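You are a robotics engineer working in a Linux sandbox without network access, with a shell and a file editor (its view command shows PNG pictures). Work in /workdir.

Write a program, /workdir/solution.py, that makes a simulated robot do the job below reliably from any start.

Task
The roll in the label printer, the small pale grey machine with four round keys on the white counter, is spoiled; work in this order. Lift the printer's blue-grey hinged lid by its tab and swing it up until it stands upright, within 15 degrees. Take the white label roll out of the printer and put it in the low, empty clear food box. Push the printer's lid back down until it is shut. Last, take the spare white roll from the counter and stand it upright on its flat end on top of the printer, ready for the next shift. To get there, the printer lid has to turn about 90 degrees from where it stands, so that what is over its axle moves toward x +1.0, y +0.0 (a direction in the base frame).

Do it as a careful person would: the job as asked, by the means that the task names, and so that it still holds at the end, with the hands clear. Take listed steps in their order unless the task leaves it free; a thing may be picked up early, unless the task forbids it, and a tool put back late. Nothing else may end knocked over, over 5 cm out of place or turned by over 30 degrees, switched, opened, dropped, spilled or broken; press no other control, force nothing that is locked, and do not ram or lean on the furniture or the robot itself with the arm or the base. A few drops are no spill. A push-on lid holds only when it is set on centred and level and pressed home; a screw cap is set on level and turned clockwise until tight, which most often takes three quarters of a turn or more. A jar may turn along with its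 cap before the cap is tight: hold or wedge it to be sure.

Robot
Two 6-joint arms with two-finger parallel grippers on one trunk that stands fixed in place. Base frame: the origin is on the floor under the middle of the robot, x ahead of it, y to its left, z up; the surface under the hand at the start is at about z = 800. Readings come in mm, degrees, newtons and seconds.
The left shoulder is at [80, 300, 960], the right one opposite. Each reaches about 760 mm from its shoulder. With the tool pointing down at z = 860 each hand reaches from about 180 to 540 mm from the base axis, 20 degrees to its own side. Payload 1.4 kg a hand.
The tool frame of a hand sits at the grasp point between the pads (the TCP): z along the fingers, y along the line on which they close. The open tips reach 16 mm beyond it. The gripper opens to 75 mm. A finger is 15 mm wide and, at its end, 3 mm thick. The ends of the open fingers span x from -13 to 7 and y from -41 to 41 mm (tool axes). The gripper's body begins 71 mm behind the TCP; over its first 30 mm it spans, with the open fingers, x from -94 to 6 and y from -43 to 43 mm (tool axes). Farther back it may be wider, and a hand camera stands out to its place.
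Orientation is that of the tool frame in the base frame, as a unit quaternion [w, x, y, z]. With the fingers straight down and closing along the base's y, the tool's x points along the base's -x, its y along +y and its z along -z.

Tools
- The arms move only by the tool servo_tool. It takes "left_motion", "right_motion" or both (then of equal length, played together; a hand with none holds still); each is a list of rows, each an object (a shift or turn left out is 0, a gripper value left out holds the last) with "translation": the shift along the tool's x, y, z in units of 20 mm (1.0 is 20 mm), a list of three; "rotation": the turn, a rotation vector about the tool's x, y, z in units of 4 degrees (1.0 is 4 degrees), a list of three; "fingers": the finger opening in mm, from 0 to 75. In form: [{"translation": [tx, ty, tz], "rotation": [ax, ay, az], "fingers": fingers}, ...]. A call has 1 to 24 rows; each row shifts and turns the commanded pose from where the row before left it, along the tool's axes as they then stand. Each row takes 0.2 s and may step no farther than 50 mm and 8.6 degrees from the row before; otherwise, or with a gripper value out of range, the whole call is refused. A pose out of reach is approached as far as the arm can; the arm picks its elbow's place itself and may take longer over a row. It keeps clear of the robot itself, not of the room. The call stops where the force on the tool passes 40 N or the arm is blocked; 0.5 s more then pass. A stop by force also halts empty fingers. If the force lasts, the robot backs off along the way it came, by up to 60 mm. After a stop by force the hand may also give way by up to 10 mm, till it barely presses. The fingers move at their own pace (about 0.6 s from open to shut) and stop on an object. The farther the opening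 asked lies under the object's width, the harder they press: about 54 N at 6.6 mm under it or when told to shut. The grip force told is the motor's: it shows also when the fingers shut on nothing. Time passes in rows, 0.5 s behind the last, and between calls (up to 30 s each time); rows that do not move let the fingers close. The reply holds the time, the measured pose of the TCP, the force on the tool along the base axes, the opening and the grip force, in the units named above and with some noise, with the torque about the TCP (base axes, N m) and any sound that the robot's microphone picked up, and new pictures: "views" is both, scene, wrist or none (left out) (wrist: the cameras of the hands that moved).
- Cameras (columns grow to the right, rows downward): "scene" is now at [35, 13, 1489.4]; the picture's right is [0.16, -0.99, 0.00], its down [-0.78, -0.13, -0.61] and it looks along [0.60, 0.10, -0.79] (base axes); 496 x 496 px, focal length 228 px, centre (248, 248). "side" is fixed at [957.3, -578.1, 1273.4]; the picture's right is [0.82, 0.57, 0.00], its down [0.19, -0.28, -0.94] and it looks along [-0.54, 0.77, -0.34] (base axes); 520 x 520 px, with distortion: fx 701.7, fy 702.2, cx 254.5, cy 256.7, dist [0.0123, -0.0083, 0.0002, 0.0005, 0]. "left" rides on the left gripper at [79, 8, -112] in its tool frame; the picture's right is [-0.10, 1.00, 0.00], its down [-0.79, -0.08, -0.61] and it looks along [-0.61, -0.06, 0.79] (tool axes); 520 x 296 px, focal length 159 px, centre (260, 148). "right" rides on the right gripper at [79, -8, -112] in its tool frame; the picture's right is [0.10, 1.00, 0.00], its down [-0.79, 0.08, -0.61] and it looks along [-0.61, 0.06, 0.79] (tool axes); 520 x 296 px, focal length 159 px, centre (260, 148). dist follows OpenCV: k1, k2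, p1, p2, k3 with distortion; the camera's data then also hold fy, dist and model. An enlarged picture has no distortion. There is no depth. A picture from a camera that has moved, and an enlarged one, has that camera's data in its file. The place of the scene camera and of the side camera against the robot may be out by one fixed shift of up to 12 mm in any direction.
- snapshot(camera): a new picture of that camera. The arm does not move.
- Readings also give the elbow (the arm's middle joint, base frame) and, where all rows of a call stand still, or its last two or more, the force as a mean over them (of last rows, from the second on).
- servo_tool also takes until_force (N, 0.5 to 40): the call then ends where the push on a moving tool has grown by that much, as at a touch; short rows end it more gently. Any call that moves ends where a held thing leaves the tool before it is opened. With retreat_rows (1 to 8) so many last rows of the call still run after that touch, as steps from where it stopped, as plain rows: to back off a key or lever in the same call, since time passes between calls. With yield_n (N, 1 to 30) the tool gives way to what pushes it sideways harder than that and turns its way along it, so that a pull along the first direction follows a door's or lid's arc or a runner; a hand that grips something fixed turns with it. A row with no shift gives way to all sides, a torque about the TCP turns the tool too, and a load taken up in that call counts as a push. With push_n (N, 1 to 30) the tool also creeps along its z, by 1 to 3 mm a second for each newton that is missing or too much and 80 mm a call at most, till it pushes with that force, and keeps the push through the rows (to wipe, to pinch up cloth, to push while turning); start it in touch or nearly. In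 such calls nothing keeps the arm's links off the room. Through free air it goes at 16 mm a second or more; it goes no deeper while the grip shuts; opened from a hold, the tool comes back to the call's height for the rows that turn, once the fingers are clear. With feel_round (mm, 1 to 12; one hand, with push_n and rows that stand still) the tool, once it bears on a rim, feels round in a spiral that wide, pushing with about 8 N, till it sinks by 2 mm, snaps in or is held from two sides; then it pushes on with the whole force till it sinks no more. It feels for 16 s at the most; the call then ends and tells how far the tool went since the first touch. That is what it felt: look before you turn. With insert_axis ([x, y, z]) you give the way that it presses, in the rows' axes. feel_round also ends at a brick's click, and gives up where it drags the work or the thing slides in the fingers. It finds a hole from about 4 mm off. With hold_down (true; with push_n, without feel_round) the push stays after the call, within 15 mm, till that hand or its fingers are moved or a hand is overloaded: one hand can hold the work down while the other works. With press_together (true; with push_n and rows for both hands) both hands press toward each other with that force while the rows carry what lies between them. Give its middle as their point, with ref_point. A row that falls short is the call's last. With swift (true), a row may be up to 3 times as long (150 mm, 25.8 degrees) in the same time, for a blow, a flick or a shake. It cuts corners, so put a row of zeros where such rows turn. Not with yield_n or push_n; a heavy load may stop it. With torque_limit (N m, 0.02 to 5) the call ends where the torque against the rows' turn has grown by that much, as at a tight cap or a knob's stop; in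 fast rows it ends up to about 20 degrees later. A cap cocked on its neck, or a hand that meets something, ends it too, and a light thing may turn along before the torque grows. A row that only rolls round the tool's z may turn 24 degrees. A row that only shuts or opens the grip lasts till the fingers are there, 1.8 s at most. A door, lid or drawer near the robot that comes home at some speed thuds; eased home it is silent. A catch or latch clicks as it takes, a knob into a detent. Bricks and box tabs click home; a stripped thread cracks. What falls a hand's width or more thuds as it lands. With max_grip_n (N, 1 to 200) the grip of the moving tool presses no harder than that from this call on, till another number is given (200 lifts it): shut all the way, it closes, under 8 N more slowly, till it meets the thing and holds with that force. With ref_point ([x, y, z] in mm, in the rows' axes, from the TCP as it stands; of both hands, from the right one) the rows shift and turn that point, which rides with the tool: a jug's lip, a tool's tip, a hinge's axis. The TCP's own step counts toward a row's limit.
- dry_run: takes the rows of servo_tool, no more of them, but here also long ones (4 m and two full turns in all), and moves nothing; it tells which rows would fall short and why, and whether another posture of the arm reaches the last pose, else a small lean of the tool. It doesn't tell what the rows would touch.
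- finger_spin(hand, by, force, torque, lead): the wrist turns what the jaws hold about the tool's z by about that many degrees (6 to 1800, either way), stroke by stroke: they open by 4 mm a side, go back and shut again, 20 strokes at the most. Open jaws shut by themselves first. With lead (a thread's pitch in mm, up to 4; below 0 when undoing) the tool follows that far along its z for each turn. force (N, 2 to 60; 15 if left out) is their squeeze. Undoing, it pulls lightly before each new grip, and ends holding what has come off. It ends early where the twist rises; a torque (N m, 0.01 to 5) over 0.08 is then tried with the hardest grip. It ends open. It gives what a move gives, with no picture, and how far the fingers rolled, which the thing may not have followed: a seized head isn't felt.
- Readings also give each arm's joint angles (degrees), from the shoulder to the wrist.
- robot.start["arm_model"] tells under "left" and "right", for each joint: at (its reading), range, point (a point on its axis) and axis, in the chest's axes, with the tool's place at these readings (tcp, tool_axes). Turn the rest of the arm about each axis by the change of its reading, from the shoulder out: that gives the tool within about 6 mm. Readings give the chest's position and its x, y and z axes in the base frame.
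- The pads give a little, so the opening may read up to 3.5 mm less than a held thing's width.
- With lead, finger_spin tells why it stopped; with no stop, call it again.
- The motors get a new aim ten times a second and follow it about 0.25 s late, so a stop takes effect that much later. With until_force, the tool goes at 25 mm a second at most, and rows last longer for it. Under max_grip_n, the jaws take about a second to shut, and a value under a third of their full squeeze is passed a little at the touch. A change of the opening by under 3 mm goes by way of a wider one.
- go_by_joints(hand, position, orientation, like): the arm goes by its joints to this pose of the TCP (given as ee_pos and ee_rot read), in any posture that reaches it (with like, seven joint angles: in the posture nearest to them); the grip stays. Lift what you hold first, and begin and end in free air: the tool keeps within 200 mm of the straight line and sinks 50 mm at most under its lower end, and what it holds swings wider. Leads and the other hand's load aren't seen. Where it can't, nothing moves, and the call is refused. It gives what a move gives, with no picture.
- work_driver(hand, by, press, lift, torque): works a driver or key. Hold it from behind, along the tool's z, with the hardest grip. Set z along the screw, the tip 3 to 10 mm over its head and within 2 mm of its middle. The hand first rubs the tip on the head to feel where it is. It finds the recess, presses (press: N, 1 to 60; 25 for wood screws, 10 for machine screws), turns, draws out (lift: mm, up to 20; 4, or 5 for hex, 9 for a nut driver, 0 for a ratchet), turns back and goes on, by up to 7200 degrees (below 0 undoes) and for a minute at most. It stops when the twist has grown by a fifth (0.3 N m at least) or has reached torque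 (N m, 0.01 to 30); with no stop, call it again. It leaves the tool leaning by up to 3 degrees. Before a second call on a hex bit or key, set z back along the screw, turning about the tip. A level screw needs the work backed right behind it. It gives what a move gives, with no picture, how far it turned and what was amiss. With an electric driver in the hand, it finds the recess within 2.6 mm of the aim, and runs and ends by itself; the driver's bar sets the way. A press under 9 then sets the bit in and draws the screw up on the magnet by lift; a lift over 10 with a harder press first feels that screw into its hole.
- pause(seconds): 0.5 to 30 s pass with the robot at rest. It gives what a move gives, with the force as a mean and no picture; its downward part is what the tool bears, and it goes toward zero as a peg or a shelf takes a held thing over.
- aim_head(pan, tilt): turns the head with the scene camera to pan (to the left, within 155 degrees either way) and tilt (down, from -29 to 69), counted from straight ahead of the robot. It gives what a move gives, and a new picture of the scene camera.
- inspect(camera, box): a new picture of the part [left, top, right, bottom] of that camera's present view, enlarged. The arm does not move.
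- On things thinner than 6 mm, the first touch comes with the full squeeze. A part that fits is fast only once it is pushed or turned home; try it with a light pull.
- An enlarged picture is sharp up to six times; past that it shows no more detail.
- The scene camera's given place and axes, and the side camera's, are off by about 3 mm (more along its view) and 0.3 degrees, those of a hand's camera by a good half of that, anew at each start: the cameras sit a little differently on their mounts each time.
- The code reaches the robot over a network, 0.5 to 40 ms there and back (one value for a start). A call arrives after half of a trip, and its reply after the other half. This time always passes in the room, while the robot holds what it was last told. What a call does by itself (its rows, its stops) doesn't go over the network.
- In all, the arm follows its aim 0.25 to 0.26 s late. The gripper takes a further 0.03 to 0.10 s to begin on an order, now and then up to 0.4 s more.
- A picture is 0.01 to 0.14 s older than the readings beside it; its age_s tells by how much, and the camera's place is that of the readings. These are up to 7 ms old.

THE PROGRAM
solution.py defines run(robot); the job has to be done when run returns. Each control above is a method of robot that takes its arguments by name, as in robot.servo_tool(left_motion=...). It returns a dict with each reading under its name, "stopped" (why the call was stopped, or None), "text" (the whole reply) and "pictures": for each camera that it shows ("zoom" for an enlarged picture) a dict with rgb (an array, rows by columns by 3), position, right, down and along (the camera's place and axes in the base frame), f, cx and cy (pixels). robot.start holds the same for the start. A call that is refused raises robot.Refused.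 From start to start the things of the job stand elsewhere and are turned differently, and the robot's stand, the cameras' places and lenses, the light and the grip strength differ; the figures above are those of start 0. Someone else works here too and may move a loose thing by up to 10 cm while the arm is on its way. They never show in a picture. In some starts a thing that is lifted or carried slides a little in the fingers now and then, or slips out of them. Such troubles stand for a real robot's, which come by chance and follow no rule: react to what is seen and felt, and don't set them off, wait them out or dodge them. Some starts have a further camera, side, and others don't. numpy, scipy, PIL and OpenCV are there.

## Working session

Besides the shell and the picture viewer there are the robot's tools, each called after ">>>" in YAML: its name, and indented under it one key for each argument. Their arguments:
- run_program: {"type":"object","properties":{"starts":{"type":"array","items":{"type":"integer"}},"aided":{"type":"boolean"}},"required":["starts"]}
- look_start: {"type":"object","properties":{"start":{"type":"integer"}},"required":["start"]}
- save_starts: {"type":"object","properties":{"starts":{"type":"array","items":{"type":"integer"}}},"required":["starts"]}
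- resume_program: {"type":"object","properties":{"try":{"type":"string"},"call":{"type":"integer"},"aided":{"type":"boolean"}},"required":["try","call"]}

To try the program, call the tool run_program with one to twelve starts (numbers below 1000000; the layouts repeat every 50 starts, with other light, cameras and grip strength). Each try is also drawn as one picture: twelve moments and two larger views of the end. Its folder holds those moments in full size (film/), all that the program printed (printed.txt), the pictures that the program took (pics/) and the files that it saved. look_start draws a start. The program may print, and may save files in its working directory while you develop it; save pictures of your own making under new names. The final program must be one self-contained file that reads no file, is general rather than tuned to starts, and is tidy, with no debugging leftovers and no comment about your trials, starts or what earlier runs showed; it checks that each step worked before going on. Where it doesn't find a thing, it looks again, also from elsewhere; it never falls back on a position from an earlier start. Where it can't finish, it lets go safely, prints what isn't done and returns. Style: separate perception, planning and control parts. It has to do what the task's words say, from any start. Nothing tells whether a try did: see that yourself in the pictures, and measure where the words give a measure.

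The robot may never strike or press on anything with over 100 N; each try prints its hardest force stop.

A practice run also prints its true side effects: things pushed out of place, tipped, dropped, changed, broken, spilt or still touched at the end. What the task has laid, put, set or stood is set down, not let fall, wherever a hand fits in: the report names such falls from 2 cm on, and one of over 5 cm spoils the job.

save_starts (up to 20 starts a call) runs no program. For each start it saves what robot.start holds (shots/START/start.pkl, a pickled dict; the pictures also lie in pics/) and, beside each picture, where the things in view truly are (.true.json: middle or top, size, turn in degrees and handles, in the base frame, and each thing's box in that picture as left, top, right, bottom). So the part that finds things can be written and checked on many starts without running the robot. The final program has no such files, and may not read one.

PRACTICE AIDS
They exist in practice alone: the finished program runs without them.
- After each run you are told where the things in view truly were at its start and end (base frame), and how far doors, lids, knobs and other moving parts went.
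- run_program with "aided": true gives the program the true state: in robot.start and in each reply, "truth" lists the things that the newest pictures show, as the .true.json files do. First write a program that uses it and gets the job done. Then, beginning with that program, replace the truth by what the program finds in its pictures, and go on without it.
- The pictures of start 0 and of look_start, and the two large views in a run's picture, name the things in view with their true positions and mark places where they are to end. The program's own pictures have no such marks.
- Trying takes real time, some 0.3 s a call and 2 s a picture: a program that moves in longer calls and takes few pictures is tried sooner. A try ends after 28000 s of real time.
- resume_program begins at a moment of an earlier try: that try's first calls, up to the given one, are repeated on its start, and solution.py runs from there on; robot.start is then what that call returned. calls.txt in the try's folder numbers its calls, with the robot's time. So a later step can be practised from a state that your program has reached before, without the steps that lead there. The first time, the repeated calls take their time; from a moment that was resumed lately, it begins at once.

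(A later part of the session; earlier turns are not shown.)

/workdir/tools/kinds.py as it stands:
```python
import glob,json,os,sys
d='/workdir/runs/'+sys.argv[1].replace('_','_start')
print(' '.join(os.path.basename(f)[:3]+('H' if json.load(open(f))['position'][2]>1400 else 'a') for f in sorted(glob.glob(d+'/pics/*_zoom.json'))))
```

>>> run_program:
  starts: [1093,1144,1095,1096,1098,1149,1100,1102,1103,1104,1105,1107]

```text
start 1093: the program ran to its end; ended at 389 s after 181 calls; force stops 0; side effects: none; picture: runs/035_start1093/film.png
truly, at the start (base frame, mm): printer lid middle [578.0, -6.0, 889.0], turned to -0.0 degrees (shut 0.0, open 105.0); sample box middle [529.0, 313.0, 830.0], turned 44.0 degrees; label roll middle [466.0, -289.0, 829.0], turned 149.0 degrees; label printer middle [516.0, -22.0, 842.0], turned -75.0 degrees; print key middle [473.0, -92.0, 887.0], slid to -0.0 (shut 0.0, open 2.0); sweets price key middle [463.0, -56.0, 887.0], slid to -0.0 (shut 0.0, open 2.0); ink pad middle [650.0, -380.0, 808.0], turned -90.0 degrees; rubber stamp middle [650.0, -240.0, 839.0], turned -90.0 degrees; biscuit price key middle [444.0, 17.0, 887.0], slid to -0.0 (shut 0.0, open 2.0); rusk price key middle [454.0, -20.0, 887.0], slid to -0.0 (shut 0.0, open 2.0); left counter drawer middle [570.0, 110.0, 645.0], slid to 0.0 (shut 0.0, open 380.0); empty roll core middle [725.0, -195.0, 808.0], turned -150.0 degrees; scan key middle [565.0, 610.0, 829.0], slid to -0.0 (shut 0.0, open 2.0); shop scale tare button middle [746.0, 210.0, 864.0], slid to -0.0 (shut 0.0, open 2.0); price checker middle [580.0, 610.0, 814.0], turned -90.0 degrees; old price card middle [747.0, -390.0, 800.0], turned -90.0 degrees
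truly, at the end (base frame, mm): printer lid middle [578.0, -6.0, 889.0], turned to -0.0 degrees (shut 0.0, open 105.0); label roll middle [529.0, 318.0, 831.0], turned 128.0 degrees; sample box middle [528.0, 313.0, 830.0], turned 43.0 degrees; label roll middle [579.0, -4.0, 919.0], turned 175.0 degrees; label printer middle [516.0, -22.0, 842.0], turned -75.0 degrees; scan key middle [565.0, 610.0, 829.0], slid to -0.0 (shut 0.0, open 2.0); price checker middle [580.0, 610.0, 814.0], turned -90.0 degrees; print key middle [473.0, -92.0, 887.0], slid to -0.0 (shut 0.0, open 2.0); ink pad middle [650.0, -380.0, 808.0], turned -90.0 degrees
truly, parts that move: printer lid turns from 0 (shut) to 105 (open) degrees: -0 at the start, -0 to 90.3 on the way, -0 at the end; print key slides from 0 (shut) to 2 (open) mm: -0 at the start, -0 to -0 on the way, -0 at the end; sweets price key slides from 0 (shut) to 2 (open) mm: -0 at the start, -0 to -0 on the way, -0 at the end; biscuit price key slides from 0 (shut) to 2 (open) mm: -0 at the start, -0 to -0 on the way, -0 at the end; rusk price key slides from 0 (shut) to 2 (open) mm: -0 at the start, -0 to -0 on the way, -0 at the end; left counter drawer slides from 0 (shut) to 380 (open) mm: 0 at the start, 0 to 0 on the way, 0 at the end; scan key slides from 0 (shut) to 2 (open) mm: -0 at the start, -0 to -0 on the way, -0 at the end; shop scale tare button slides from 0 (shut) to 2 (open) mm: -0 at the start, -0 to -0 on the way, -0 at the end
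Done.

start 1144: the program ran to its end; ended at 400 s after 183 calls; force stops 0; side effects: none; picture: runs/035_start1144/film.png
truly, at the start (base frame, mm): printer lid middle [514.0, -103.0, 889.0], turned to -0.0 degrees (shut 0.0, open 105.0); sample box middle [586.0, 236.0, 830.0], turned 11.0 degrees; label roll middle [440.0, -323.0, 829.0], turned 33.0 degrees; label printer middle [476.0, -51.0, 842.0], turned -143.0 degrees; label printer cord middle [469.0, -244.0, 844.0]; label printer plug middle [472.0, -244.0, 821.0], turned -90.0 degrees; print key middle [395.0, -37.0, 887.0], slid to -0.0 (shut 0.0, open 2.0); ink pad middle [650.0, -380.0, 808.0], turned -90.0 degrees; rubber stamp middle [650.0, -240.0, 839.0], turned -90.0 degrees; biscuit price key middle [485.0, 30.0, 887.0], slid to -0.0 (shut 0.0, open 2.0); sweets price key middle [425.0, -15.0, 887.0], slid to -0.0 (shut 0.0, open 2.0); rusk price key middle [455.0, 8.0, 887.0], slid to -0.0 (shut 0.0, open 2.0); left counter drawer middle [570.0, 110.0, 645.0], slid to 0.0 (shut 0.0, open 380.0); empty roll core middle [725.0, -195.0, 808.0], turned -150.0 degrees; scan key middle [565.0, 610.0, 829.0], slid to -0.0 (shut 0.0, open 2.0); shop scale tare button middle [746.0, 210.0, 864.0], slid to -0.0 (shut 0.0, open 2.0)
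truly, at the end (base frame, mm): printer lid middle [514.0, -102.0, 890.0], turned to -0.0 degrees (shut 0.0, open 105.0); label roll middle [568.0, 237.0, 831.0], turned 111.0 degrees; sample box middle [585.0, 241.0, 830.0], turned 12.0 degrees; label roll middle [516.0, -102.0, 920.0], turned -12.0 degrees; label printer middle [475.0, -51.0, 843.0], turned -143.0 degrees; label printer cord middle [500.0, -253.0, 840.0]; label printer plug middle [491.0, -250.0, 819.0], turned -102.0 degrees; scan key middle [565.0, 610.0, 829.0], slid to -0.0 (shut 0.0, open 2.0); price checker middle [580.0, 610.0, 814.0], turned -90.0 degrees; ink pad middle [650.0, -380.0, 808.0], turned -90.0 degrees
truly, parts that move: printer lid turns from 0 (shut) to 105 (open) degrees: -0 at the start, -0 to 90.4 on the way, -0 at the end; print key slides from 0 (shut) to 2 (open) mm: -0 at the start, -0 to -0 on the way, -0 at the end; biscuit price key slides from 0 (shut) to 2 (open) mm: -0 at the start, -0 to -0 on the way, -0 at the end; sweets price key slides from 0 (shut) to 2 (open) mm: -0 at the start, -0 to -0 on the way, -0 at the end; rusk price key slides from 0 (shut) to 2 (open) mm: -0 at the start, -0 to -0 on the way, -0 at the end; left counter drawer slides from 0 (shut) to 380 (open) mm: 0 at the start, 0 to 0 on the way, 0 at the end; scan key slides from 0 (shut) to 2 (open) mm: -0 at the start, -0 to -0 on the way, -0 at the end; shop scale tare button slides from 0 (shut) to 2 (open) mm: -0 at the start, -0 to -0 on the way, -0 at the end
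Done.

start 1095: the program ran to its end; ended at 376 s after 166 calls; force stops 0; side effects: none; picture: runs/035_start1095/film.png
truly, at the start (base frame, mm): printer lid middle [602.0, 37.0, 889.0], turned to -0.0 degrees (shut 0.0, open 105.0); sample box middle [538.0, 286.0, 830.0], turned -6.0 degrees; label roll middle [483.0, -282.0, 829.0], turned 171.0 degrees; label printer middle [540.0, 53.0, 842.0], turned -104.0 degrees; biscuit price key middle [496.0, 122.0, 887.0], slid to -0.0 (shut 0.0, open 2.0); rusk price key middle [487.0, 86.0, 887.0], slid to -0.0 (shut 0.0, open 2.0); sweets price key middle [478.0, 50.0, 887.0], slid to -0.0 (shut 0.0, open 2.0); print key middle [468.0, 13.0, 887.0], slid to -0.0 (shut 0.0, open 2.0); ink pad middle [700.0, -330.0, 808.0], turned -90.0 degrees; rubber stamp middle [700.0, -190.0, 839.0], turned -90.0 degrees; left counter drawer middle [620.0, 160.0, 645.0], slid to 0.0 (shut 0.0, open 380.0); right counter drawer middle [620.0, -520.0, 645.0], slid to 0.0 (shut 0.0, open 380.0); shop scale tare button middle [796.0, 260.0, 864.0], slid to -0.0 (shut 0.0, open 2.0); old price card middle [797.0, -340.0, 800.0], turned -90.0 degrees; empty roll core middle [775.0, -145.0, 808.0], turned -150.0 degrees; scan key middle [615.0, 660.0, 829.0], slid to -0.0 (shut 0.0, open 2.0)
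truly, at the end (base frame, mm): printer lid middle [602.0, 37.0, 889.0], turned to -0.0 degrees (shut 0.0, open 105.0); label roll middle [515.0, 287.0, 831.0], turned 3.0 degrees; sample box middle [538.0, 286.0, 830.0], turned -6.0 degrees; label roll middle [605.0, 37.0, 919.0], turned -167.0 degrees; label printer middle [540.0, 53.0, 842.0], turned -104.0 degrees; biscuit price key middle [496.0, 122.0, 887.0], slid to -0.0 (shut 0.0, open 2.0)
truly, parts that move: printer lid turns from 0 (shut) to 105 (open) degrees: -0 at the start, -0 to 89.5 on the way, -0 at the end; biscuit price key slides from 0 (shut) to 2 (open) mm: -0 at the start, -0 to -0 on the way, -0 at the end; rusk price key slides from 0 (shut) to 2 (open) mm: -0 at the start, -0 to -0 on the way, -0 at the end; sweets price key slides from 0 (shut) to 2 (open) mm: -0 at the start, -0 to -0 on the way, -0 at the end; print key slides from 0 (shut) to 2 (open) mm: -0 at the start, -0 to -0 on the way, -0 at the end; left counter drawer slides from 0 (shut) to 380 (open) mm: 0 at the start, 0 to 0 on the way, 0 at the end; right counter drawer slides from 0 (shut) to 380 (open) mm: 0 at the start, 0 to 0 on the way, 0 at the end; shop scale tare button slides from 0 (shut) to 2 (open) mm: -0 at the start, -0 to -0 on the way, -0 at the end
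Done.

start 1096: the program ran to its end; ended at 341 s after 163 calls; force stops 0; side effects: none; picture: runs/035_start1096/film.png
truly, at the start (base frame, mm): printer lid middle [477.0, 52.0, 889.0], turned to -0.0 degrees (shut 0.0, open 105.0); sample box middle [484.0, 313.0, 830.0], turned 152.0 degrees; label roll middle [354.0, -245.0, 829.0], turned -108.0 degrees; label printer middle [413.0, 48.0, 842.0], turned -87.0 degrees; biscuit price key middle [350.0, 102.0, 887.0], slid to -0.0 (shut 0.0, open 2.0); ink pad middle [600.0, -330.0, 808.0], turned -90.0 degrees; rusk price key middle [352.0, 64.0, 887.0], slid to -0.0 (shut 0.0, open 2.0); rubber stamp middle [600.0, -190.0, 839.0], turned -90.0 degrees; sweets price key middle [354.0, 27.0, 887.0], slid to -0.0 (shut 0.0, open 2.0); print key middle [356.0, -11.0, 887.0], slid to -0.0 (shut 0.0, open 2.0); shop scale tare button middle [696.0, 260.0, 864.0], slid to -0.0 (shut 0.0, open 2.0); left counter drawer middle [520.0, 160.0, 645.0], slid to 0.0 (shut 0.0, open 380.0); old price card middle [697.0, -340.0, 800.0], turned -90.0 degrees; empty roll core middle [675.0, -145.0, 808.0], turned -150.0 degrees; right counter drawer middle [520.0, -520.0, 645.0], slid to 0.0 (shut 0.0, open 380.0); label printer cord middle [651.0, -65.0, 813.0]
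truly, at the end (base frame, mm): printer lid middle [477.0, 51.0, 889.0], turned to -0.0 degrees (shut 0.0, open 105.0); label roll middle [482.0, 306.0, 831.0], turned 60.0 degrees; sample box middle [484.0, 313.0, 830.0], turned 152.0 degrees; label roll middle [477.0, 48.0, 919.0], turned -73.0 degrees; label printer middle [413.0, 48.0, 842.0], turned -87.0 degrees; scan key middle [515.0, 660.0, 829.0], slid to -0.0 (shut 0.0, open 2.0); biscuit price key middle [350.0, 102.0, 887.0], slid to -0.0 (shut 0.0, open 2.0); price checker middle [530.0, 660.0, 814.0], turned -90.0 degrees; ink pad middle [600.0, -330.0, 808.0], turned -90.0 degrees; microfibre cloth middle [521.0, -681.0, 803.0], its own corners [[355.0, -511.0, 803.0], [353.0, -835.0, 804.0], [676.0, -843.0, 803.0], [678.0, -520.0, 805.0]], 100% lying open; rusk price key middle [352.0, 64.0, 887.0], slid to -0.0 (shut 0.0, open 2.0)
truly, parts that move: printer lid turns from 0 (shut) to 105 (open) degrees: -0 at the start, -0 to 88.7 on the way, -0 at the end; biscuit price key slides from 0 (shut) to 2 (open) mm: -0 at the start, -0 to -0 on the way, -0 at the end; rusk price key slides from 0 (shut) to 2 (open) mm: -0 at the start, -0 to -0 on the way, -0 at the end; sweets price key slides from 0 (shut) to 2 (open) mm: -0 at the start, -0 to -0 on the way, -0 at the end; print key slides from 0 (shut) to 2 (open) mm: -0 at the start, -0 to -0 on the way, -0 at the end; shop scale tare button slides from 0 (shut) to 2 (open) mm: -0 at the start, -0 to -0 on the way, -0 at the end; left counter drawer slides from 0 (shut) to 380 (open) mm: 0 at the start, 0 to 0 on the way, 0 at the end; right counter drawer slides from 0 (shut) to 380 (open) mm: 0 at the start, 0 to 0 on the way, 0 at the end
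Done.

start 1098: the program ran to its end; ended at 330 s after 146 calls; force stops 0; side effects: none; picture: runs/035_start1098/film.png
truly, at the start (base frame, mm): printer lid middle [494.0, 100.0, 889.0], turned to -0.0 degrees (shut 0.0, open 105.0); sample box middle [411.0, 280.0, 830.0], turned -4.0 degrees; label roll middle [433.0, -151.0, 829.0], turned -159.0 degrees; label printer middle [431.0, 85.0, 842.0], turned -77.0 degrees; biscuit price key middle [360.0, 127.0, 887.0], slid to -0.0 (shut 0.0, open 2.0); ink pad middle [600.0, -280.0, 808.0], turned -90.0 degrees; rusk price key middle [369.0, 90.0, 887.0], slid to -0.0 (shut 0.0, open 2.0); sweets price key middle [377.0, 54.0, 887.0], slid to -0.0 (shut 0.0, open 2.0); rubber stamp middle [600.0, -140.0, 839.0], turned -90.0 degrees; print key middle [386.0, 17.0, 887.0], slid to -0.0 (shut 0.0, open 2.0); left counter drawer middle [520.0, 210.0, 645.0], slid to 0.0 (shut 0.0, open 380.0); shop scale tare button middle [696.0, 310.0, 864.0], slid to -0.0 (shut 0.0, open 2.0); old price card middle [697.0, -290.0, 800.0], turned -90.0 degrees; right counter drawer middle [520.0, -470.0, 645.0], slid to 0.0 (shut 0.0, open 380.0); empty roll core middle [675.0, -95.0, 808.0], turned -150.0 degrees; microfibre cloth middle [521.0, -631.0, 803.0], its own corners [[355.0, -461.0, 803.0], [353.0, -785.0, 804.0], [676.0, -793.0, 803.0], [678.0, -470.0, 805.0]], 100% lying open
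truly, at the end (base frame, mm): printer lid middle [494.0, 100.0, 889.0], turned to -0.0 degrees (shut 0.0, open 105.0); label roll middle [412.0, 285.0, 831.0], turned 93.0 degrees; sample box middle [411.0, 280.0, 830.0], turned -4.0 degrees; label roll middle [498.0, 97.0, 919.0], turned -121.0 degrees; label printer middle [431.0, 85.0, 842.0], turned -77.0 degrees; biscuit price key middle [360.0, 127.0, 887.0], slid to -0.0 (shut 0.0, open 2.0); microfibre cloth middle [521.0, -631.0, 803.0], its own corners [[355.0, -461.0, 803.0], [353.0, -785.0, 804.0], [676.0, -793.0, 803.0], [678.0, -470.0, 805.0]], 100% lying open; rusk price key middle [369.0, 90.0, 887.0], slid to -0.0 (shut 0.0, open 2.0); sweets price key middle [377.0, 54.0, 887.0], slid to -0.0 (shut 0.0, open 2.0); ink pad middle [600.0, -280.0, 808.0], turned -90.0 degrees; price checker middle [530.0, 710.0, 814.0], turned -90.0 degrees
truly, parts that move: printer lid turns from 0 (shut) to 105 (open) degrees: -0 at the start, -0 to 89 on the way, -0 at the end; biscuit price key slides from 0 (shut) to 2 (open) mm: -0 at the start, -0 to -0 on the way, -0 at the end; rusk price key slides from 0 (shut) to 2 (open) mm: -0 at the start, -0 to -0 on the way, -0 at the end; sweets price key slides from 0 (shut) to 2 (open) mm: -0 at the start, -0 to -0 on the way, -0 at the end; print key slides from 0 (shut) to 2 (open) mm: -0 at the start, -0 to -0 on the way, -0 at the end; left counter drawer slides from 0 (shut) to 380 (open) mm: 0 at the start, 0 to 0 on the way, 0 at the end; shop scale tare button slides from 0 (shut) to 2 (open) mm: -0 at the start, -0 to -0 on the way, -0 at the end; right counter drawer slides from 0 (shut) to 380 (open) mm: 0 at the start, 0 to 0 on the way, 0 at the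 end
Done.

start 1149: the program ran to its end; ended at 435 s after 191 calls; force stops 0; side effects: label printer plug was pushed out of place; picture: runs/035_start1149/film.png
truly, at the start (base frame, mm): printer lid middle [492.0, -6.0, 889.0], turned to -0.0 degrees (shut 0.0, open 105.0); sample box middle [578.0, 365.0, 830.0], turned 105.0 degrees; label roll middle [423.0, -134.0, 829.0], turned 23.0 degrees; label printer middle [475.0, 56.0, 842.0], turned -165.0 degrees; label printer cord middle [423.0, -126.0, 842.0]; sweets price key middle [441.0, 109.0, 887.0], slid to -0.0 (shut 0.0, open 2.0); rusk price key middle [477.0, 118.0, 887.0], slid to -0.0 (shut 0.0, open 2.0); ink pad middle [600.0, -280.0, 808.0], turned -90.0 degrees; print key middle [405.0, 99.0, 887.0], slid to -0.0 (shut 0.0, open 2.0); biscuit price key middle [514.0, 128.0, 887.0], slid to -0.0 (shut 0.0, open 2.0); label printer plug middle [475.0, -94.0, 821.0], turned -91.0 degrees; rubber stamp middle [600.0, -140.0, 839.0], turned -90.0 degrees; left counter drawer middle [520.0, 210.0, 645.0], slid to 0.0 (shut 0.0, open 380.0); shop scale tare button middle [696.0, 310.0, 864.0], slid to -0.0 (shut 0.0, open 2.0); old price card middle [697.0, -290.0, 800.0], turned -90.0 degrees; right counter drawer middle [520.0, -470.0, 645.0], slid to 0.0 (shut 0.0, open 380.0)
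truly, at the end (base frame, mm): printer lid middle [492.0, -6.0, 889.0], turned to -0.0 degrees (shut 0.0, open 105.0); label roll middle [585.0, 364.0, 831.0], turned 19.0 degrees; sample box middle [578.0, 365.0, 830.0], turned 105.0 degrees; label roll middle [454.0, -24.0, 919.0], turned 49.0 degrees; label printer middle [475.0, 56.0, 842.0], turned -165.0 degrees; label printer cord middle [410.0, -142.0, 842.0]; microfibre cloth middle [521.0, -631.0, 803.0], its own corners [[355.0, -461.0, 803.0], [353.0, -785.0, 804.0], [676.0, -793.0, 803.0], [678.0, -470.0, 805.0]], 100% lying open; scan key middle [515.0, 710.0, 829.0], slid to -0.0 (shut 0.0, open 2.0); print key middle [405.0, 99.0, 887.0], slid to -0.0 (shut 0.0, open 2.0); label printer plug middle [397.0, -88.0, 822.0], turned -37.0 degrees; ink pad middle [600.0, -280.0, 808.0], turned -90.0 degrees; sweets price key middle [441.0, 109.0, 887.0], slid to -0.0 (shut 0.0, open 2.0); price checker middle [530.0, 710.0, 814.0], turned -90.0 degrees; rusk price key middle [477.0, 118.0, 887.0], slid to -0.0 (shut 0.0, open 2.0); biscuit price key middle [514.0, 128.0, 887.0], slid to -0.0 (shut 0.0, open 2.0)
truly, parts that move: printer lid turns from 0 (shut) to 105 (open) degrees: -0 at the start, -0 to 88.3 on the way, -0 at the end; sweets price key slides from 0 (shut) to 2 (open) mm: -0 at the start, -0 to -0 on the way, -0 at the end; rusk price key slides from 0 (shut) to 2 (open) mm: -0 at the start, -0 to -0 on the way, -0 at the end; print key slides from 0 (shut) to 2 (open) mm: -0 at the start, -0 to -0 on the way, -0 at the end; biscuit price key slides from 0 (shut) to 2 (open) mm: -0 at the start, -0 to -0 on the way, -0 at the end; left counter drawer slides from 0 (shut) to 380 (open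) mm: 0 at the start, 0 to 0 on the way, 0 at the end; shop scale tare button slides from 0 (shut) to 2 (open) mm: -0 at the start, -0 to -0 on the way, -0 at the end; right counter drawer slides from 0 (shut) to 380 (open) mm: 0 at the start, 0 to 0 on the way, 0 at the end
Done.

start 1100: the program ran to its end; ended at 434 s after 195 calls; force stops 0; side effects: none; picture: runs/035_start1100/film.png
truly, at the start (base frame, mm): printer lid middle [592.0, 70.0, 889.0], turned to -0.0 degrees (shut 0.0, open 105.0); sample box middle [601.0, 271.0, 830.0], turned 99.0 degrees; label roll middle [570.0, -72.0, 829.0], turned 114.0 degrees; label printer middle [527.0, 70.0, 842.0], turned -90.0 degrees; biscuit price key middle [468.0, 126.0, 887.0], slid to -0.0 (shut 0.0, open 2.0); rusk price key middle [468.0, 89.0, 887.0], slid to -0.0 (shut 0.0, open 2.0); ink pad middle [650.0, -280.0, 808.0], turned -90.0 degrees; sweets price key middle [468.0, 51.0, 887.0], slid to -0.0 (shut 0.0, open 2.0); print key middle [468.0, 14.0, 887.0], slid to -0.0 (shut 0.0, open 2.0); rubber stamp middle [650.0, -140.0, 839.0], turned -90.0 degrees; left counter drawer middle [570.0, 210.0, 645.0], slid to 0.0 (shut 0.0, open 380.0); right counter drawer middle [570.0, -470.0, 645.0], slid to 0.0 (shut 0.0, open 380.0); shop scale tare button middle [746.0, 310.0, 864.0], slid to -0.0 (shut 0.0, open 2.0); old price card middle [747.0, -290.0, 800.0], turned -90.0 degrees; microfibre cloth middle [571.0, -631.0, 803.0], its own corners [[405.0, -461.0, 803.0], [403.0, -785.0, 804.0], [726.0, -793.0, 803.0], [728.0, -470.0, 805.0]], 100% lying open; empty roll core middle [725.0, -95.0, 808.0], turned -150.0 degrees
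truly, at the end (base frame, mm): printer lid middle [592.0, 70.0, 889.0], turned to -0.0 degrees (shut 0.0, open 105.0); label roll middle [605.0, 265.0, 831.0], turned 8.0 degrees; sample box middle [601.0, 271.0, 830.0], turned 99.0 degrees; label roll middle [593.0, 68.0, 919.0], turned 73.0 degrees; label printer middle [528.0, 70.0, 842.0], turned -90.0 degrees; biscuit price key middle [468.0, 126.0, 887.0], slid to -0.0 (shut 0.0, open 2.0); microfibre cloth middle [571.0, -631.0, 803.0], its own corners [[405.0, -461.0, 803.0], [403.0, -785.0, 804.0], [726.0, -793.0, 803.0], [728.0, -470.0, 805.0]], 100% lying open; rusk price key middle [468.0, 89.0, 887.0], slid to -0.0 (shut 0.0, open 2.0); scan key middle [565.0, 710.0, 829.0], slid to -0.0 (shut 0.0, open 2.0)
truly, parts that move: printer lid turns from 0 (shut) to 105 (open) degrees: -0 at the start, -0 to 89.4 on the way, -0 at the end; biscuit price key slides from 0 (shut) to 2 (open) mm: -0 at the start, -0 to -0 on the way, -0 at the end; rusk price key slides from 0 (shut) to 2 (open) mm: -0 at the start, -0 to -0 on the way, -0 at the end; sweets price key slides from 0 (shut) to 2 (open) mm: -0 at the start, -0 to -0 on the way, -0 at the end; print key slides from 0 (shut) to 2 (open) mm: -0 at the start, -0 to -0 on the way, -0 at the end; left counter drawer slides from 0 (shut) to 380 (open) mm: 0 at the start, 0 to 0 on the way, 0 at the end; right counter drawer slides from 0 (shut) to 380 (open) mm: 0 at the start, 0 to 0 on the way, 0 at the end; shop scale tare button slides from 0 (shut) to 2 (open) mm: -0 at the start, -0 to -0 on the way, -0 at the end
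Done.

start 1102: the program ran to its end; ended at 387 s after 177 calls; force stops 0; side effects: none; picture: runs/035_start1102/film.png
truly, at the start (base frame, mm): printer lid middle [549.0, -13.0, 889.0], turned to -0.0 degrees (shut 0.0, open 105.0); sample box middle [417.0, 168.0, 830.0], turned -3.0 degrees; label roll middle [378.0, -240.0, 829.0], turned -57.0 degrees; label printer middle [490.0, -38.0, 842.0], turned -67.0 degrees; print key middle [457.0, -113.0, 887.0], slid to -0.0 (shut 0.0, open 2.0); ink pad middle [600.0, -380.0, 808.0], turned -90.0 degrees; rubber stamp middle [600.0, -240.0, 839.0], turned -90.0 degrees; sweets price key middle [442.0, -78.0, 887.0], slid to -0.0 (shut 0.0, open 2.0); rusk price key middle [427.0, -44.0, 887.0], slid to -0.0 (shut 0.0, open 2.0); biscuit price key middle [413.0, -10.0, 887.0], slid to -0.0 (shut 0.0, open 2.0); empty roll core middle [675.0, -195.0, 808.0], turned -150.0 degrees; shop scale tare button middle [696.0, 210.0, 864.0], slid to -0.0 (shut 0.0, open 2.0); old price card middle [697.0, -390.0, 800.0], turned -90.0 degrees; left counter drawer middle [520.0, 110.0, 645.0], slid to 0.0 (shut 0.0, open 380.0); scan key middle [515.0, 610.0, 829.0], slid to -0.0 (shut 0.0, open 2.0); price checker middle [530.0, 610.0, 814.0], turned -90.0 degrees
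truly, at the end (base frame, mm): printer lid middle [549.0, -13.0, 889.0], turned to -0.0 degrees (shut 0.0, open 105.0); label roll middle [424.0, 174.0, 831.0], turned 92.0 degrees; sample box middle [417.0, 168.0, 830.0], turned -2.0 degrees; label roll middle [550.0, -9.0, 919.0], turned -38.0 degrees; label printer middle [490.0, -38.0, 842.0], turned -67.0 degrees; scan key middle [515.0, 610.0, 829.0], slid to -0.0 (shut 0.0, open 2.0); price checker middle [530.0, 610.0, 814.0], turned -90.0 degrees; ink pad middle [600.0, -380.0, 808.0], turned -90.0 degrees; print key middle [457.0, -113.0, 887.0], slid to -0.0 (shut 0.0, open 2.0); microfibre cloth middle [521.0, -731.0, 803.0], its own corners [[355.0, -561.0, 803.0], [353.0, -885.0, 804.0], [676.0, -893.0, 803.0], [678.0, -570.0, 805.0]], 100% lying open; sweets price key middle [442.0, -78.0, 887.0], slid to -0.0 (shut 0.0, open 2.0)
truly, parts that move: printer lid turns from 0 (shut) to 105 (open) degrees: -0 at the start, -0 to 90.4 on the way, -0 at the end; print key slides from 0 (shut) to 2 (open) mm: -0 at the start, -0 to -0 on the way, -0 at the end; sweets price key slides from 0 (shut) to 2 (open) mm: -0 at the start, -0 to -0 on the way, -0 at the end; rusk price key slides from 0 (shut) to 2 (open) mm: -0 at the start, -0 to -0 on the way, -0 at the end; biscuit price key slides from 0 (shut) to 2 (open) mm: -0 at the start, -0 to -0 on the way, -0 at the end; shop scale tare button slides from 0 (shut) to 2 (open) mm: -0 at the start, -0 to -0 on the way, -0 at the end; left counter drawer slides from 0 (shut) to 380 (open) mm: 0 at the start, 0 to 0 on the way, 0 at the end; scan key slides from 0 (shut) to 2 (open) mm: -0 at the start, -0 to -0 on the way, -0 at the end
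Done.

start 1103: the program ran to its end; ended at 454 s after 204 calls; force stops 0; side effects: none; picture: runs/035_start1103/film.png
truly, at the start (base frame, mm): printer lid middle [546.0, -5.0, 889.0], turned to -0.0 degrees (shut 0.0, open 105.0); sample box middle [561.0, 231.0, 830.0], turned 74.0 degrees; label roll middle [519.0, -187.0, 829.0], turned -152.0 degrees; label printer middle [482.0, -6.0, 842.0], turned -89.0 degrees; ink pad middle [600.0, -330.0, 808.0], turned -90.0 degrees; rubber stamp middle [600.0, -190.0, 839.0], turned -90.0 degrees; print key middle [423.0, -64.0, 887.0], slid to -0.0 (shut 0.0, open 2.0); biscuit price key middle [421.0, 48.0, 887.0], slid to -0.0 (shut 0.0, open 2.0); sweets price key middle [422.0, -27.0, 887.0], slid to -0.0 (shut 0.0, open 2.0); rusk price key middle [422.0, 11.0, 887.0], slid to -0.0 (shut 0.0, open 2.0); shop scale tare button middle [696.0, 260.0, 864.0], slid to -0.0 (shut 0.0, open 2.0); left counter drawer middle [520.0, 160.0, 645.0], slid to 0.0 (shut 0.0, open 380.0); old price card middle [697.0, -340.0, 800.0], turned -90.0 degrees; empty roll core middle [674.0, -145.0, 808.0], turned -135.0 degrees; right counter drawer middle [520.0, -520.0, 645.0], slid to 0.0 (shut 0.0, open 380.0); label printer cord middle [700.0, -113.0, 820.0]
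truly, at the end (base frame, mm): printer lid middle [546.0, -5.0, 889.0], turned to -0.0 degrees (shut 0.0, open 105.0); label roll middle [564.0, 227.0, 831.0], turned -9.0 degrees; sample box middle [561.0, 231.0, 830.0], turned 74.0 degrees; label roll middle [548.0, -3.0, 919.0], turned -132.0 degrees; label printer middle [482.0, -6.0, 842.0], turned -89.0 degrees; scan key middle [515.0, 660.0, 829.0], slid to -0.0 (shut 0.0, open 2.0); price checker middle [530.0, 660.0, 814.0], turned -90.0 degrees; ink pad middle [600.0, -330.0, 808.0], turned -90.0 degrees; microfibre cloth middle [521.0, -681.0, 803.0], its own corners [[355.0, -511.0, 803.0], [353.0, -835.0, 804.0], [676.0, -843.0, 803.0], [678.0, -520.0, 805.0]], 100% lying open; print key middle [423.0, -64.0, 887.0], slid to -0.0 (shut 0.0, open 2.0)
truly, parts that move: printer lid turns from 0 (shut) to 105 (open) degrees: -0 at the start, -0 to 90.7 on the way, -0 at the end; print key slides from 0 (shut) to 2 (open) mm: -0 at the start, -0 to -0 on the way, -0 at the end; biscuit price key slides from 0 (shut) to 2 (open) mm: -0 at the start, -0 to -0 on the way, -0 at the end; sweets price key slides from 0 (shut) to 2 (open) mm: -0 at the start, -0 to -0 on the way, -0 at the end; rusk price key slides from 0 (shut) to 2 (open) mm: -0 at the start, -0 to -0 on the way, -0 at the end; shop scale tare button slides from 0 (shut) to 2 (open) mm: -0 at the start, -0 to -0 on the way, -0 at the end; left counter drawer slides from 0 (shut) to 380 (open) mm: 0 at the start, 0 to 0 on the way, 0 at the end; right counter drawer slides from 0 (shut) to 380 (open) mm: 0 at the start, 0 to 0 on the way, 0 at the end
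Done.

start 1104: the program ran to its end; ended at 412 s after 184 calls; force stops 0; side effects: none; picture: runs/035_start1104/film.png
truly, at the start (base frame, mm): printer lid middle [542.0, 20.0, 889.0], turned to -0.0 degrees (shut 0.0, open 105.0); sample box middle [459.0, 386.0, 830.0], turned 40.0 degrees; label roll middle [534.0, -211.0, 829.0], turned -60.0 degrees; label printer middle [477.0, 20.0, 842.0], turned -90.0 degrees; ink pad middle [600.0, -330.0, 808.0], turned -90.0 degrees; biscuit price key middle [418.0, 76.0, 887.0], slid to -0.0 (shut 0.0, open 2.0); rubber stamp middle [600.0, -190.0, 839.0], turned -90.0 degrees; rusk price key middle [418.0, 39.0, 887.0], slid to -0.0 (shut 0.0, open 2.0); print key middle [418.0, -36.0, 887.0], slid to -0.0 (shut 0.0, open 2.0); sweets price key middle [418.0, 1.0, 887.0], slid to -0.0 (shut 0.0, open 2.0); shop scale tare button middle [696.0, 260.0, 864.0], slid to -0.0 (shut 0.0, open 2.0); left counter drawer middle [520.0, 160.0, 645.0], slid to 0.0 (shut 0.0, open 380.0); old price card middle [697.0, -340.0, 800.0], turned -90.0 degrees; empty roll core middle [675.0, -145.0, 808.0], turned -150.0 degrees; right counter drawer middle [520.0, -520.0, 645.0], slid to 0.0 (shut 0.0, open 380.0); label printer cord middle [694.0, -99.0, 812.0]
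truly, at the end (base frame, mm): printer lid middle [542.0, 20.0, 889.0], turned to -0.0 degrees (shut 0.0, open 105.0); label roll middle [455.0, 392.0, 831.0], turned 140.0 degrees; sample box middle [458.0, 388.0, 830.0], turned 42.0 degrees; label roll middle [541.0, 20.0, 919.0], turned -37.0 degrees; label printer middle [478.0, 20.0, 842.0], turned -90.0 degrees; price checker middle [530.0, 660.0, 814.0], turned -90.0 degrees; ink pad middle [600.0, -330.0, 808.0], turned -90.0 degrees; microfibre cloth middle [521.0, -681.0, 803.0], its own corners [[355.0, -511.0, 803.0], [353.0, -835.0, 804.0], [676.0, -843.0, 803.0], [678.0, -520.0, 805.0]], 100% lying open; biscuit price key middle [418.0, 76.0, 887.0], slid to -0.0 (shut 0.0, open 2.0)
truly, parts that move: printer lid turns from 0 (shut) to 105 (open) degrees: -0 at the start, -0 to 89.2 on the way, -0 at the end; biscuit price key slides from 0 (shut) to 2 (open) mm: -0 at the start, -0 to -0 on the way, -0 at the end; rusk price key slides from 0 (shut) to 2 (open) mm: -0 at the start, -0 to -0 on the way, -0 at the end; print key slides from 0 (shut) to 2 (open) mm: -0 at the start, -0 to -0 on the way, -0 at the end; sweets price key slides from 0 (shut) to 2 (open) mm: -0 at the start, -0 to -0 on the way, -0 at the end; shop scale tare button slides from 0 (shut) to 2 (open) mm: -0 at the start, -0 to -0 on the way, -0 at the end; left counter drawer slides from 0 (shut) to 380 (open) mm: 0 at the start, 0 to 0 on the way, 0 at the end; right counter drawer slides from 0 (shut) to 380 (open) mm: 0 at the start, 0 to 0 on the way, 0 at the end
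Done.

start 1105: the program ran to its end; ended at 367 s after 171 calls; force stops 0; side effects: none; picture: runs/035_start1105/film.png
truly, at the start (base frame, mm): printer lid middle [564.0, 13.0, 889.0], turned to -0.0 degrees (shut 0.0, open 105.0); sample box middle [477.0, 318.0, 830.0], turned -56.0 degrees; label roll middle [470.0, -345.0, 829.0], turned -87.0 degrees; label printer middle [503.0, -7.0, 842.0], turned -72.0 degrees; print key middle [464.0, -79.0, 887.0], slid to -0.0 (shut 0.0, open 2.0); ink pad middle [650.0, -380.0, 808.0], turned -90.0 degrees; sweets price key middle [453.0, -43.0, 887.0], slid to -0.0 (shut 0.0, open 2.0); rubber stamp middle [650.0, -240.0, 839.0], turned -90.0 degrees; biscuit price key middle [429.0, 28.0, 887.0], slid to -0.0 (shut 0.0, open 2.0); rusk price key middle [441.0, -8.0, 887.0], slid to -0.0 (shut 0.0, open 2.0); left counter drawer middle [570.0, 110.0, 645.0], slid to 0.0 (shut 0.0, open 380.0); empty roll core middle [725.0, -195.0, 808.0], turned -150.0 degrees; scan key middle [565.0, 610.0, 829.0], slid to -0.0 (shut 0.0, open 2.0); shop scale tare button middle [746.0, 210.0, 864.0], slid to -0.0 (shut 0.0, open 2.0); price checker middle [580.0, 610.0, 814.0], turned -90.0 degrees; old price card middle [747.0, -390.0, 800.0], turned -90.0 degrees
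truly, at the end (base frame, mm): printer lid middle [564.0, 13.0, 889.0], turned to -0.0 degrees (shut 0.0, open 105.0); label roll middle [479.0, 316.0, 831.0], turned 40.0 degrees; sample box middle [477.0, 318.0, 830.0], turned -56.0 degrees; label roll middle [564.0, 11.0, 919.0], turned -47.0 degrees; label printer middle [503.0, -7.0, 842.0], turned -72.0 degrees; scan key middle [565.0, 610.0, 829.0], slid to -0.0 (shut 0.0, open 2.0); price checker middle [580.0, 610.0, 814.0], turned -90.0 degrees; ink pad middle [650.0, -380.0, 808.0], turned -90.0 degrees
truly, parts that move: printer lid turns from 0 (shut) to 105 (open) degrees: -0 at the start, -0 to 90.9 on the way, -0 at the end; print key slides from 0 (shut) to 2 (open) mm: -0 at the start, -0 to -0 on the way, -0 at the end; sweets price key slides from 0 (shut) to 2 (open) mm: -0 at the start, -0 to -0 on the way, -0 at the end; biscuit price key slides from 0 (shut) to 2 (open) mm: -0 at the start, -0 to -0 on the way, -0 at the end; rusk price key slides from 0 (shut) to 2 (open) mm: -0 at the start, -0 to -0 on the way, -0 at the end; left counter drawer slides from 0 (shut) to 380 (open) mm: 0 at the start, 0 to 0 on the way, 0 at the end; scan key slides from 0 (shut) to 2 (open) mm: -0 at the start, -0 to -0 on the way, -0 at the end; shop scale tare button slides from 0 (shut) to 2 (open) mm: -0 at the start, -0 to -0 on the way, -0 at the end
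Done.

start 1107: the program ran to its end; ended at 452 s after 202 calls; force stops 0; side effects: none; picture: runs/035_start1107/film.png
truly, at the start (base frame, mm): printer lid middle [471.0, 31.0, 889.0], turned to -0.0 degrees (shut 0.0, open 105.0); sample box middle [455.0, 243.0, 830.0], turned -41.0 degrees; label roll middle [511.0, -230.0, 829.0], turned -109.0 degrees; label printer middle [452.0, -31.0, 842.0], turned -17.0 degrees; ink pad middle [600.0, -380.0, 808.0], turned -90.0 degrees; sweets price key middle [453.0, -93.0, 887.0], slid to -0.0 (shut 0.0, open 2.0); print key middle [489.0, -104.0, 887.0], slid to -0.0 (shut 0.0, open 2.0); rubber stamp middle [600.0, -240.0, 839.0], turned -90.0 degrees; rusk price key middle [417.0, -83.0, 887.0], slid to -0.0 (shut 0.0, open 2.0); biscuit price key middle [382.0, -72.0, 887.0], slid to -0.0 (shut 0.0, open 2.0); empty roll core middle [675.0, -195.0, 808.0], turned -150.0 degrees; shop scale tare button middle [696.0, 210.0, 864.0], slid to -0.0 (shut 0.0, open 2.0); old price card middle [697.0, -390.0, 800.0], turned -90.0 degrees; left counter drawer middle [520.0, 110.0, 645.0], slid to 0.0 (shut 0.0, open 380.0); scan key middle [515.0, 610.0, 829.0], slid to -0.0 (shut 0.0, open 2.0); price checker middle [530.0, 610.0, 814.0], turned -90.0 degrees
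truly, at the end (base frame, mm): printer lid middle [471.0, 31.0, 889.0], turned to -0.0 degrees (shut 0.0, open 105.0); label roll middle [441.0, 249.0, 831.0], turned 53.0 degrees; sample box middle [451.0, 241.0, 830.0], turned -38.0 degrees; label roll middle [469.0, 32.0, 919.0], turned -74.0 degrees; label printer middle [452.0, -31.0, 842.0], turned -17.0 degrees; scan key middle [515.0, 610.0, 829.0], slid to -0.0 (shut 0.0, open 2.0); price checker middle [530.0, 610.0, 814.0], turned -90.0 degrees; ink pad middle [600.0, -380.0, 808.0], turned -90.0 degrees; biscuit price key middle [382.0, -72.0, 887.0], slid to -0.0 (shut 0.0, open 2.0); rusk price key middle [417.0, -83.0, 887.0], slid to -0.0 (shut 0.0, open 2.0); sweets price key middle [453.0, -93.0, 887.0], slid to -0.0 (shut 0.0, open 2.0); print key middle [489.0, -104.0, 887.0], slid to -0.0 (shut 0.0, open 2.0); rubber stamp middle [600.0, -240.0, 839.0], turned -90.0 degrees; microfibre cloth middle [521.0, -731.0, 803.0], its own corners [[355.0, -561.0, 803.0], [353.0, -885.0, 804.0], [676.0, -893.0, 803.0], [678.0, -570.0, 805.0]], 100% lying open
truly, parts that move: printer lid turns from 0 (shut) to 105 (open) degrees: -0 at the start, -0 to 89 on the way, -0 at the end; sweets price key slides from 0 (shut) to 2 (open) mm: -0 at the start, -0 to -0 on the way, -0 at the end; print key slides from 0 (shut) to 2 (open) mm: -0 at the start, -0 to -0 on the way, -0 at the end; rusk price key slides from 0 (shut) to 2 (open) mm: -0 at the start, -0 to -0 on the way, -0 at the end; biscuit price key slides from 0 (shut) to 2 (open) mm: -0 at the start, -0 to -0 on the way, -0 at the end; shop scale tare button slides from 0 (shut) to 2 (open) mm: -0 at the start, -0 to -0 on the way, -0 at the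 end; left counter drawer slides from 0 (shut) to 380 (open) mm: 0 at the start, 0 to 0 on the way, 0 at the end; scan key slides from 0 (shut) to 2 (open) mm: -0 at the start, -0 to -0 on the way, -0 at the end
Looking again: the right arm was stopped: stopped in row 19 (right hand): the held thing left the tool; the commanded pose is now the measured one.
Done.
```

```bash
cd /workdir && python3 tools/kinds.py 035_1149 | tail -c 800; ls runs/035_start1149/film; cat tools/showp.py; tail -62 runs/035_start1149/calls.txt | cut -c1-60 | tr '\n' ';'
```

```text
007H 008H 009H 010H 012H 013H 014H 015H 017H 021a 025a 029a 036a 040a 044a 048H 052a 055H 074H 075H 079a 082H 097a 099H 112H 113H 114H 115H 116H 117H 118H 120H 121H 125a 129H 145H 160H 161H 162H 163H 164H 169a 172a 175a 180a 182H 183H 184H 185H 186H 208a 209H 224H 225H 226H
00_0s.png
01_18s.png
02_42s.png
03_60s.png
04_86s.png
05_110s.png
06_143s.png
07_189s.png
08_229s.png
09_274s.png
10_377s.png
11_435s.png
import sys,cv2,numpy as np,glob
ims=[]
for n in sys.argv[2:]:
    f=glob.glob(f'/workdir/runs/{sys.argv[1].replace("_","_start")}/pics/{int(n):03d}_*.png')[0]; im=cv2.imread(f)
    im=cv2.copyMakeBorder(im,0,max(0,500-im.shape[0]),0,max(0,520-im.shape[1]),0)[:500,:520].copy(); cv2.putText(im,n,(4,14),0,.5,(0,0,255)); ims.append(im)
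while len(ims)%3: ims.append(0*ims[0])
cv2.imwrite('/workdir/view/a.png',np.vstack([np.hstack(ims[i:i+3]) for i in range(0,len(ims),3)]))
130 296.3 s inspect;131 297.2 s inspect;132 298.2 s inspect;133 299.8 s inspect;134 300.5 s inspect;135 306.8 s servo_tool;136 308.6 s servo_tool;137 309.5 s servo_tool;138 309.6 s inspect;139 313.4 s servo_tool;140 314.4 s servo_tool;141 314.4 s inspect;142 318.3 s servo_tool;143 319.2 s servo_tool;144 319.3 s inspect;145 323.5 s servo_tool;146 357.9 s servo_tool;147 358.8 s servo_tool;148 358.9 s inspect;149 363.2 s servo_tool;150 363.2 s inspect;151 364.0 s inspect;152 365.4 s inspect;153 367.0 s inspect;154 368.9 s inspect;155 373.9 s servo_tool;156 375.1 s servo_tool;157 376.2 s servo_tool;158 377.4 s servo_tool;159 378.5 s servo_tool;160 379.9 s servo_tool;161 380.8 s servo_tool;162 381.8 s servo_tool;163 382.7 s servo_tool;164 384.1 s servo_tool;165 385.0 s servo_tool;166 386.2 s servo_tool;167 387.1 s servo_tool;168 388.1 s servo_tool;169 389.1 s servo_tool;170 391.6 s servo_tool;171 396.0 s servo_tool;172 402.8 s servo_tool;173 403.8 s servo_tool;174 403.8 s inspect;175 404.0 s inspect;176 409.5 s servo_tool;177 410.9 s servo_tool;178 412.2 s servo_tool;179 413.4 s servo_tool;180 414.6 s servo_tool;181 415.5 s servo_tool;182 416.4 s servo_tool;183 417.4 s servo_tool;184 418.4 s servo_tool;185 420.3 s servo_tool;186 422.9 s servo_tool;187 431.3 s servo_tool;188 432.9 s servo_tool;189 432.9 s inspect;190 433.8 s inspect;191 435.3 s inspect;
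```

View /workdir/runs/035_start1149/film.png

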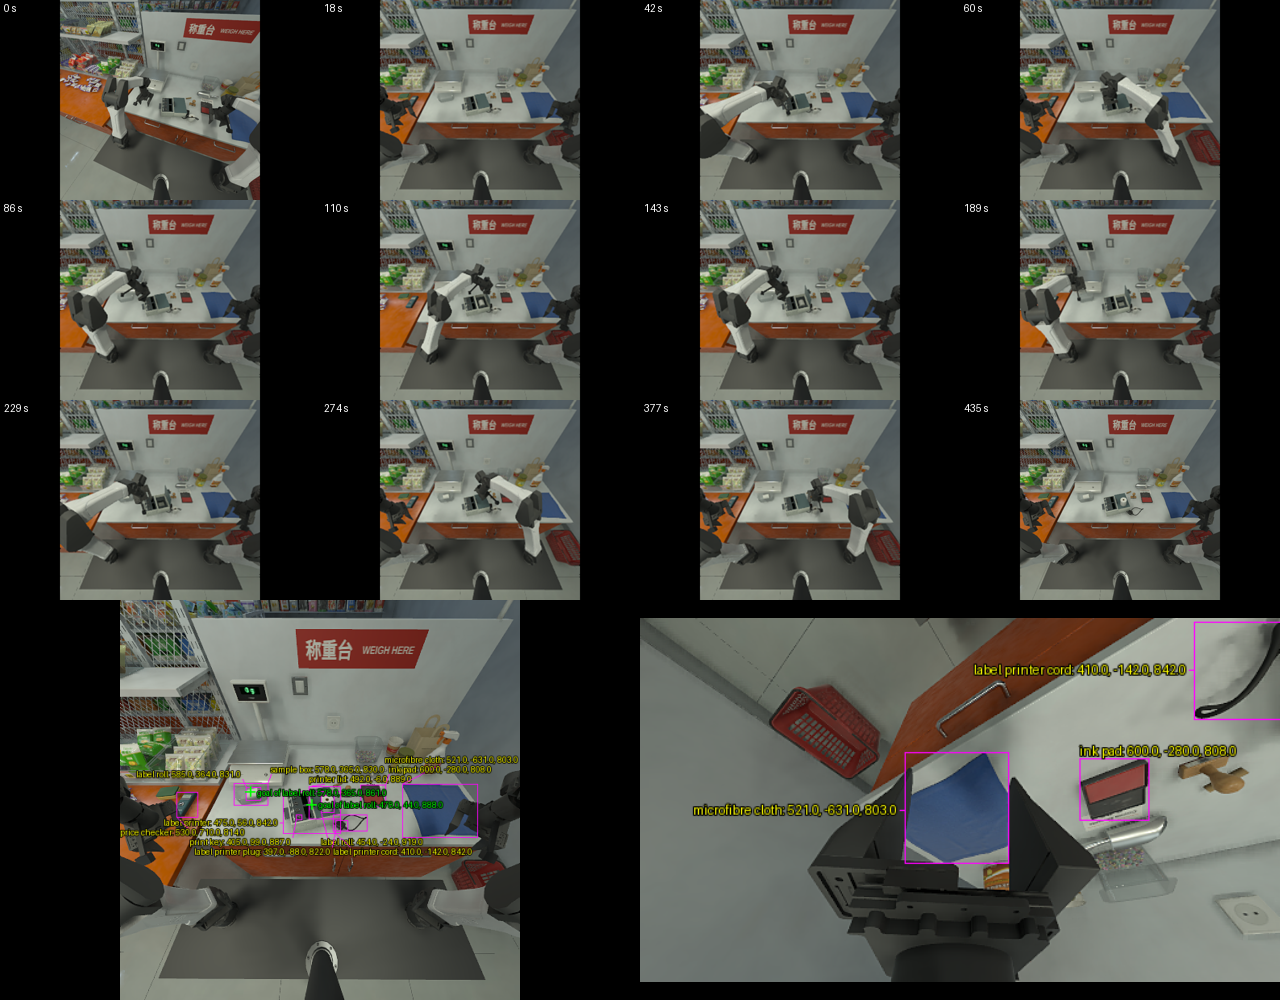

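```bash
cd /workdir && python3 tools/showp.py 035_1149 164 169 172 175 180 186 208 209 224
```

```text
(no output)
```

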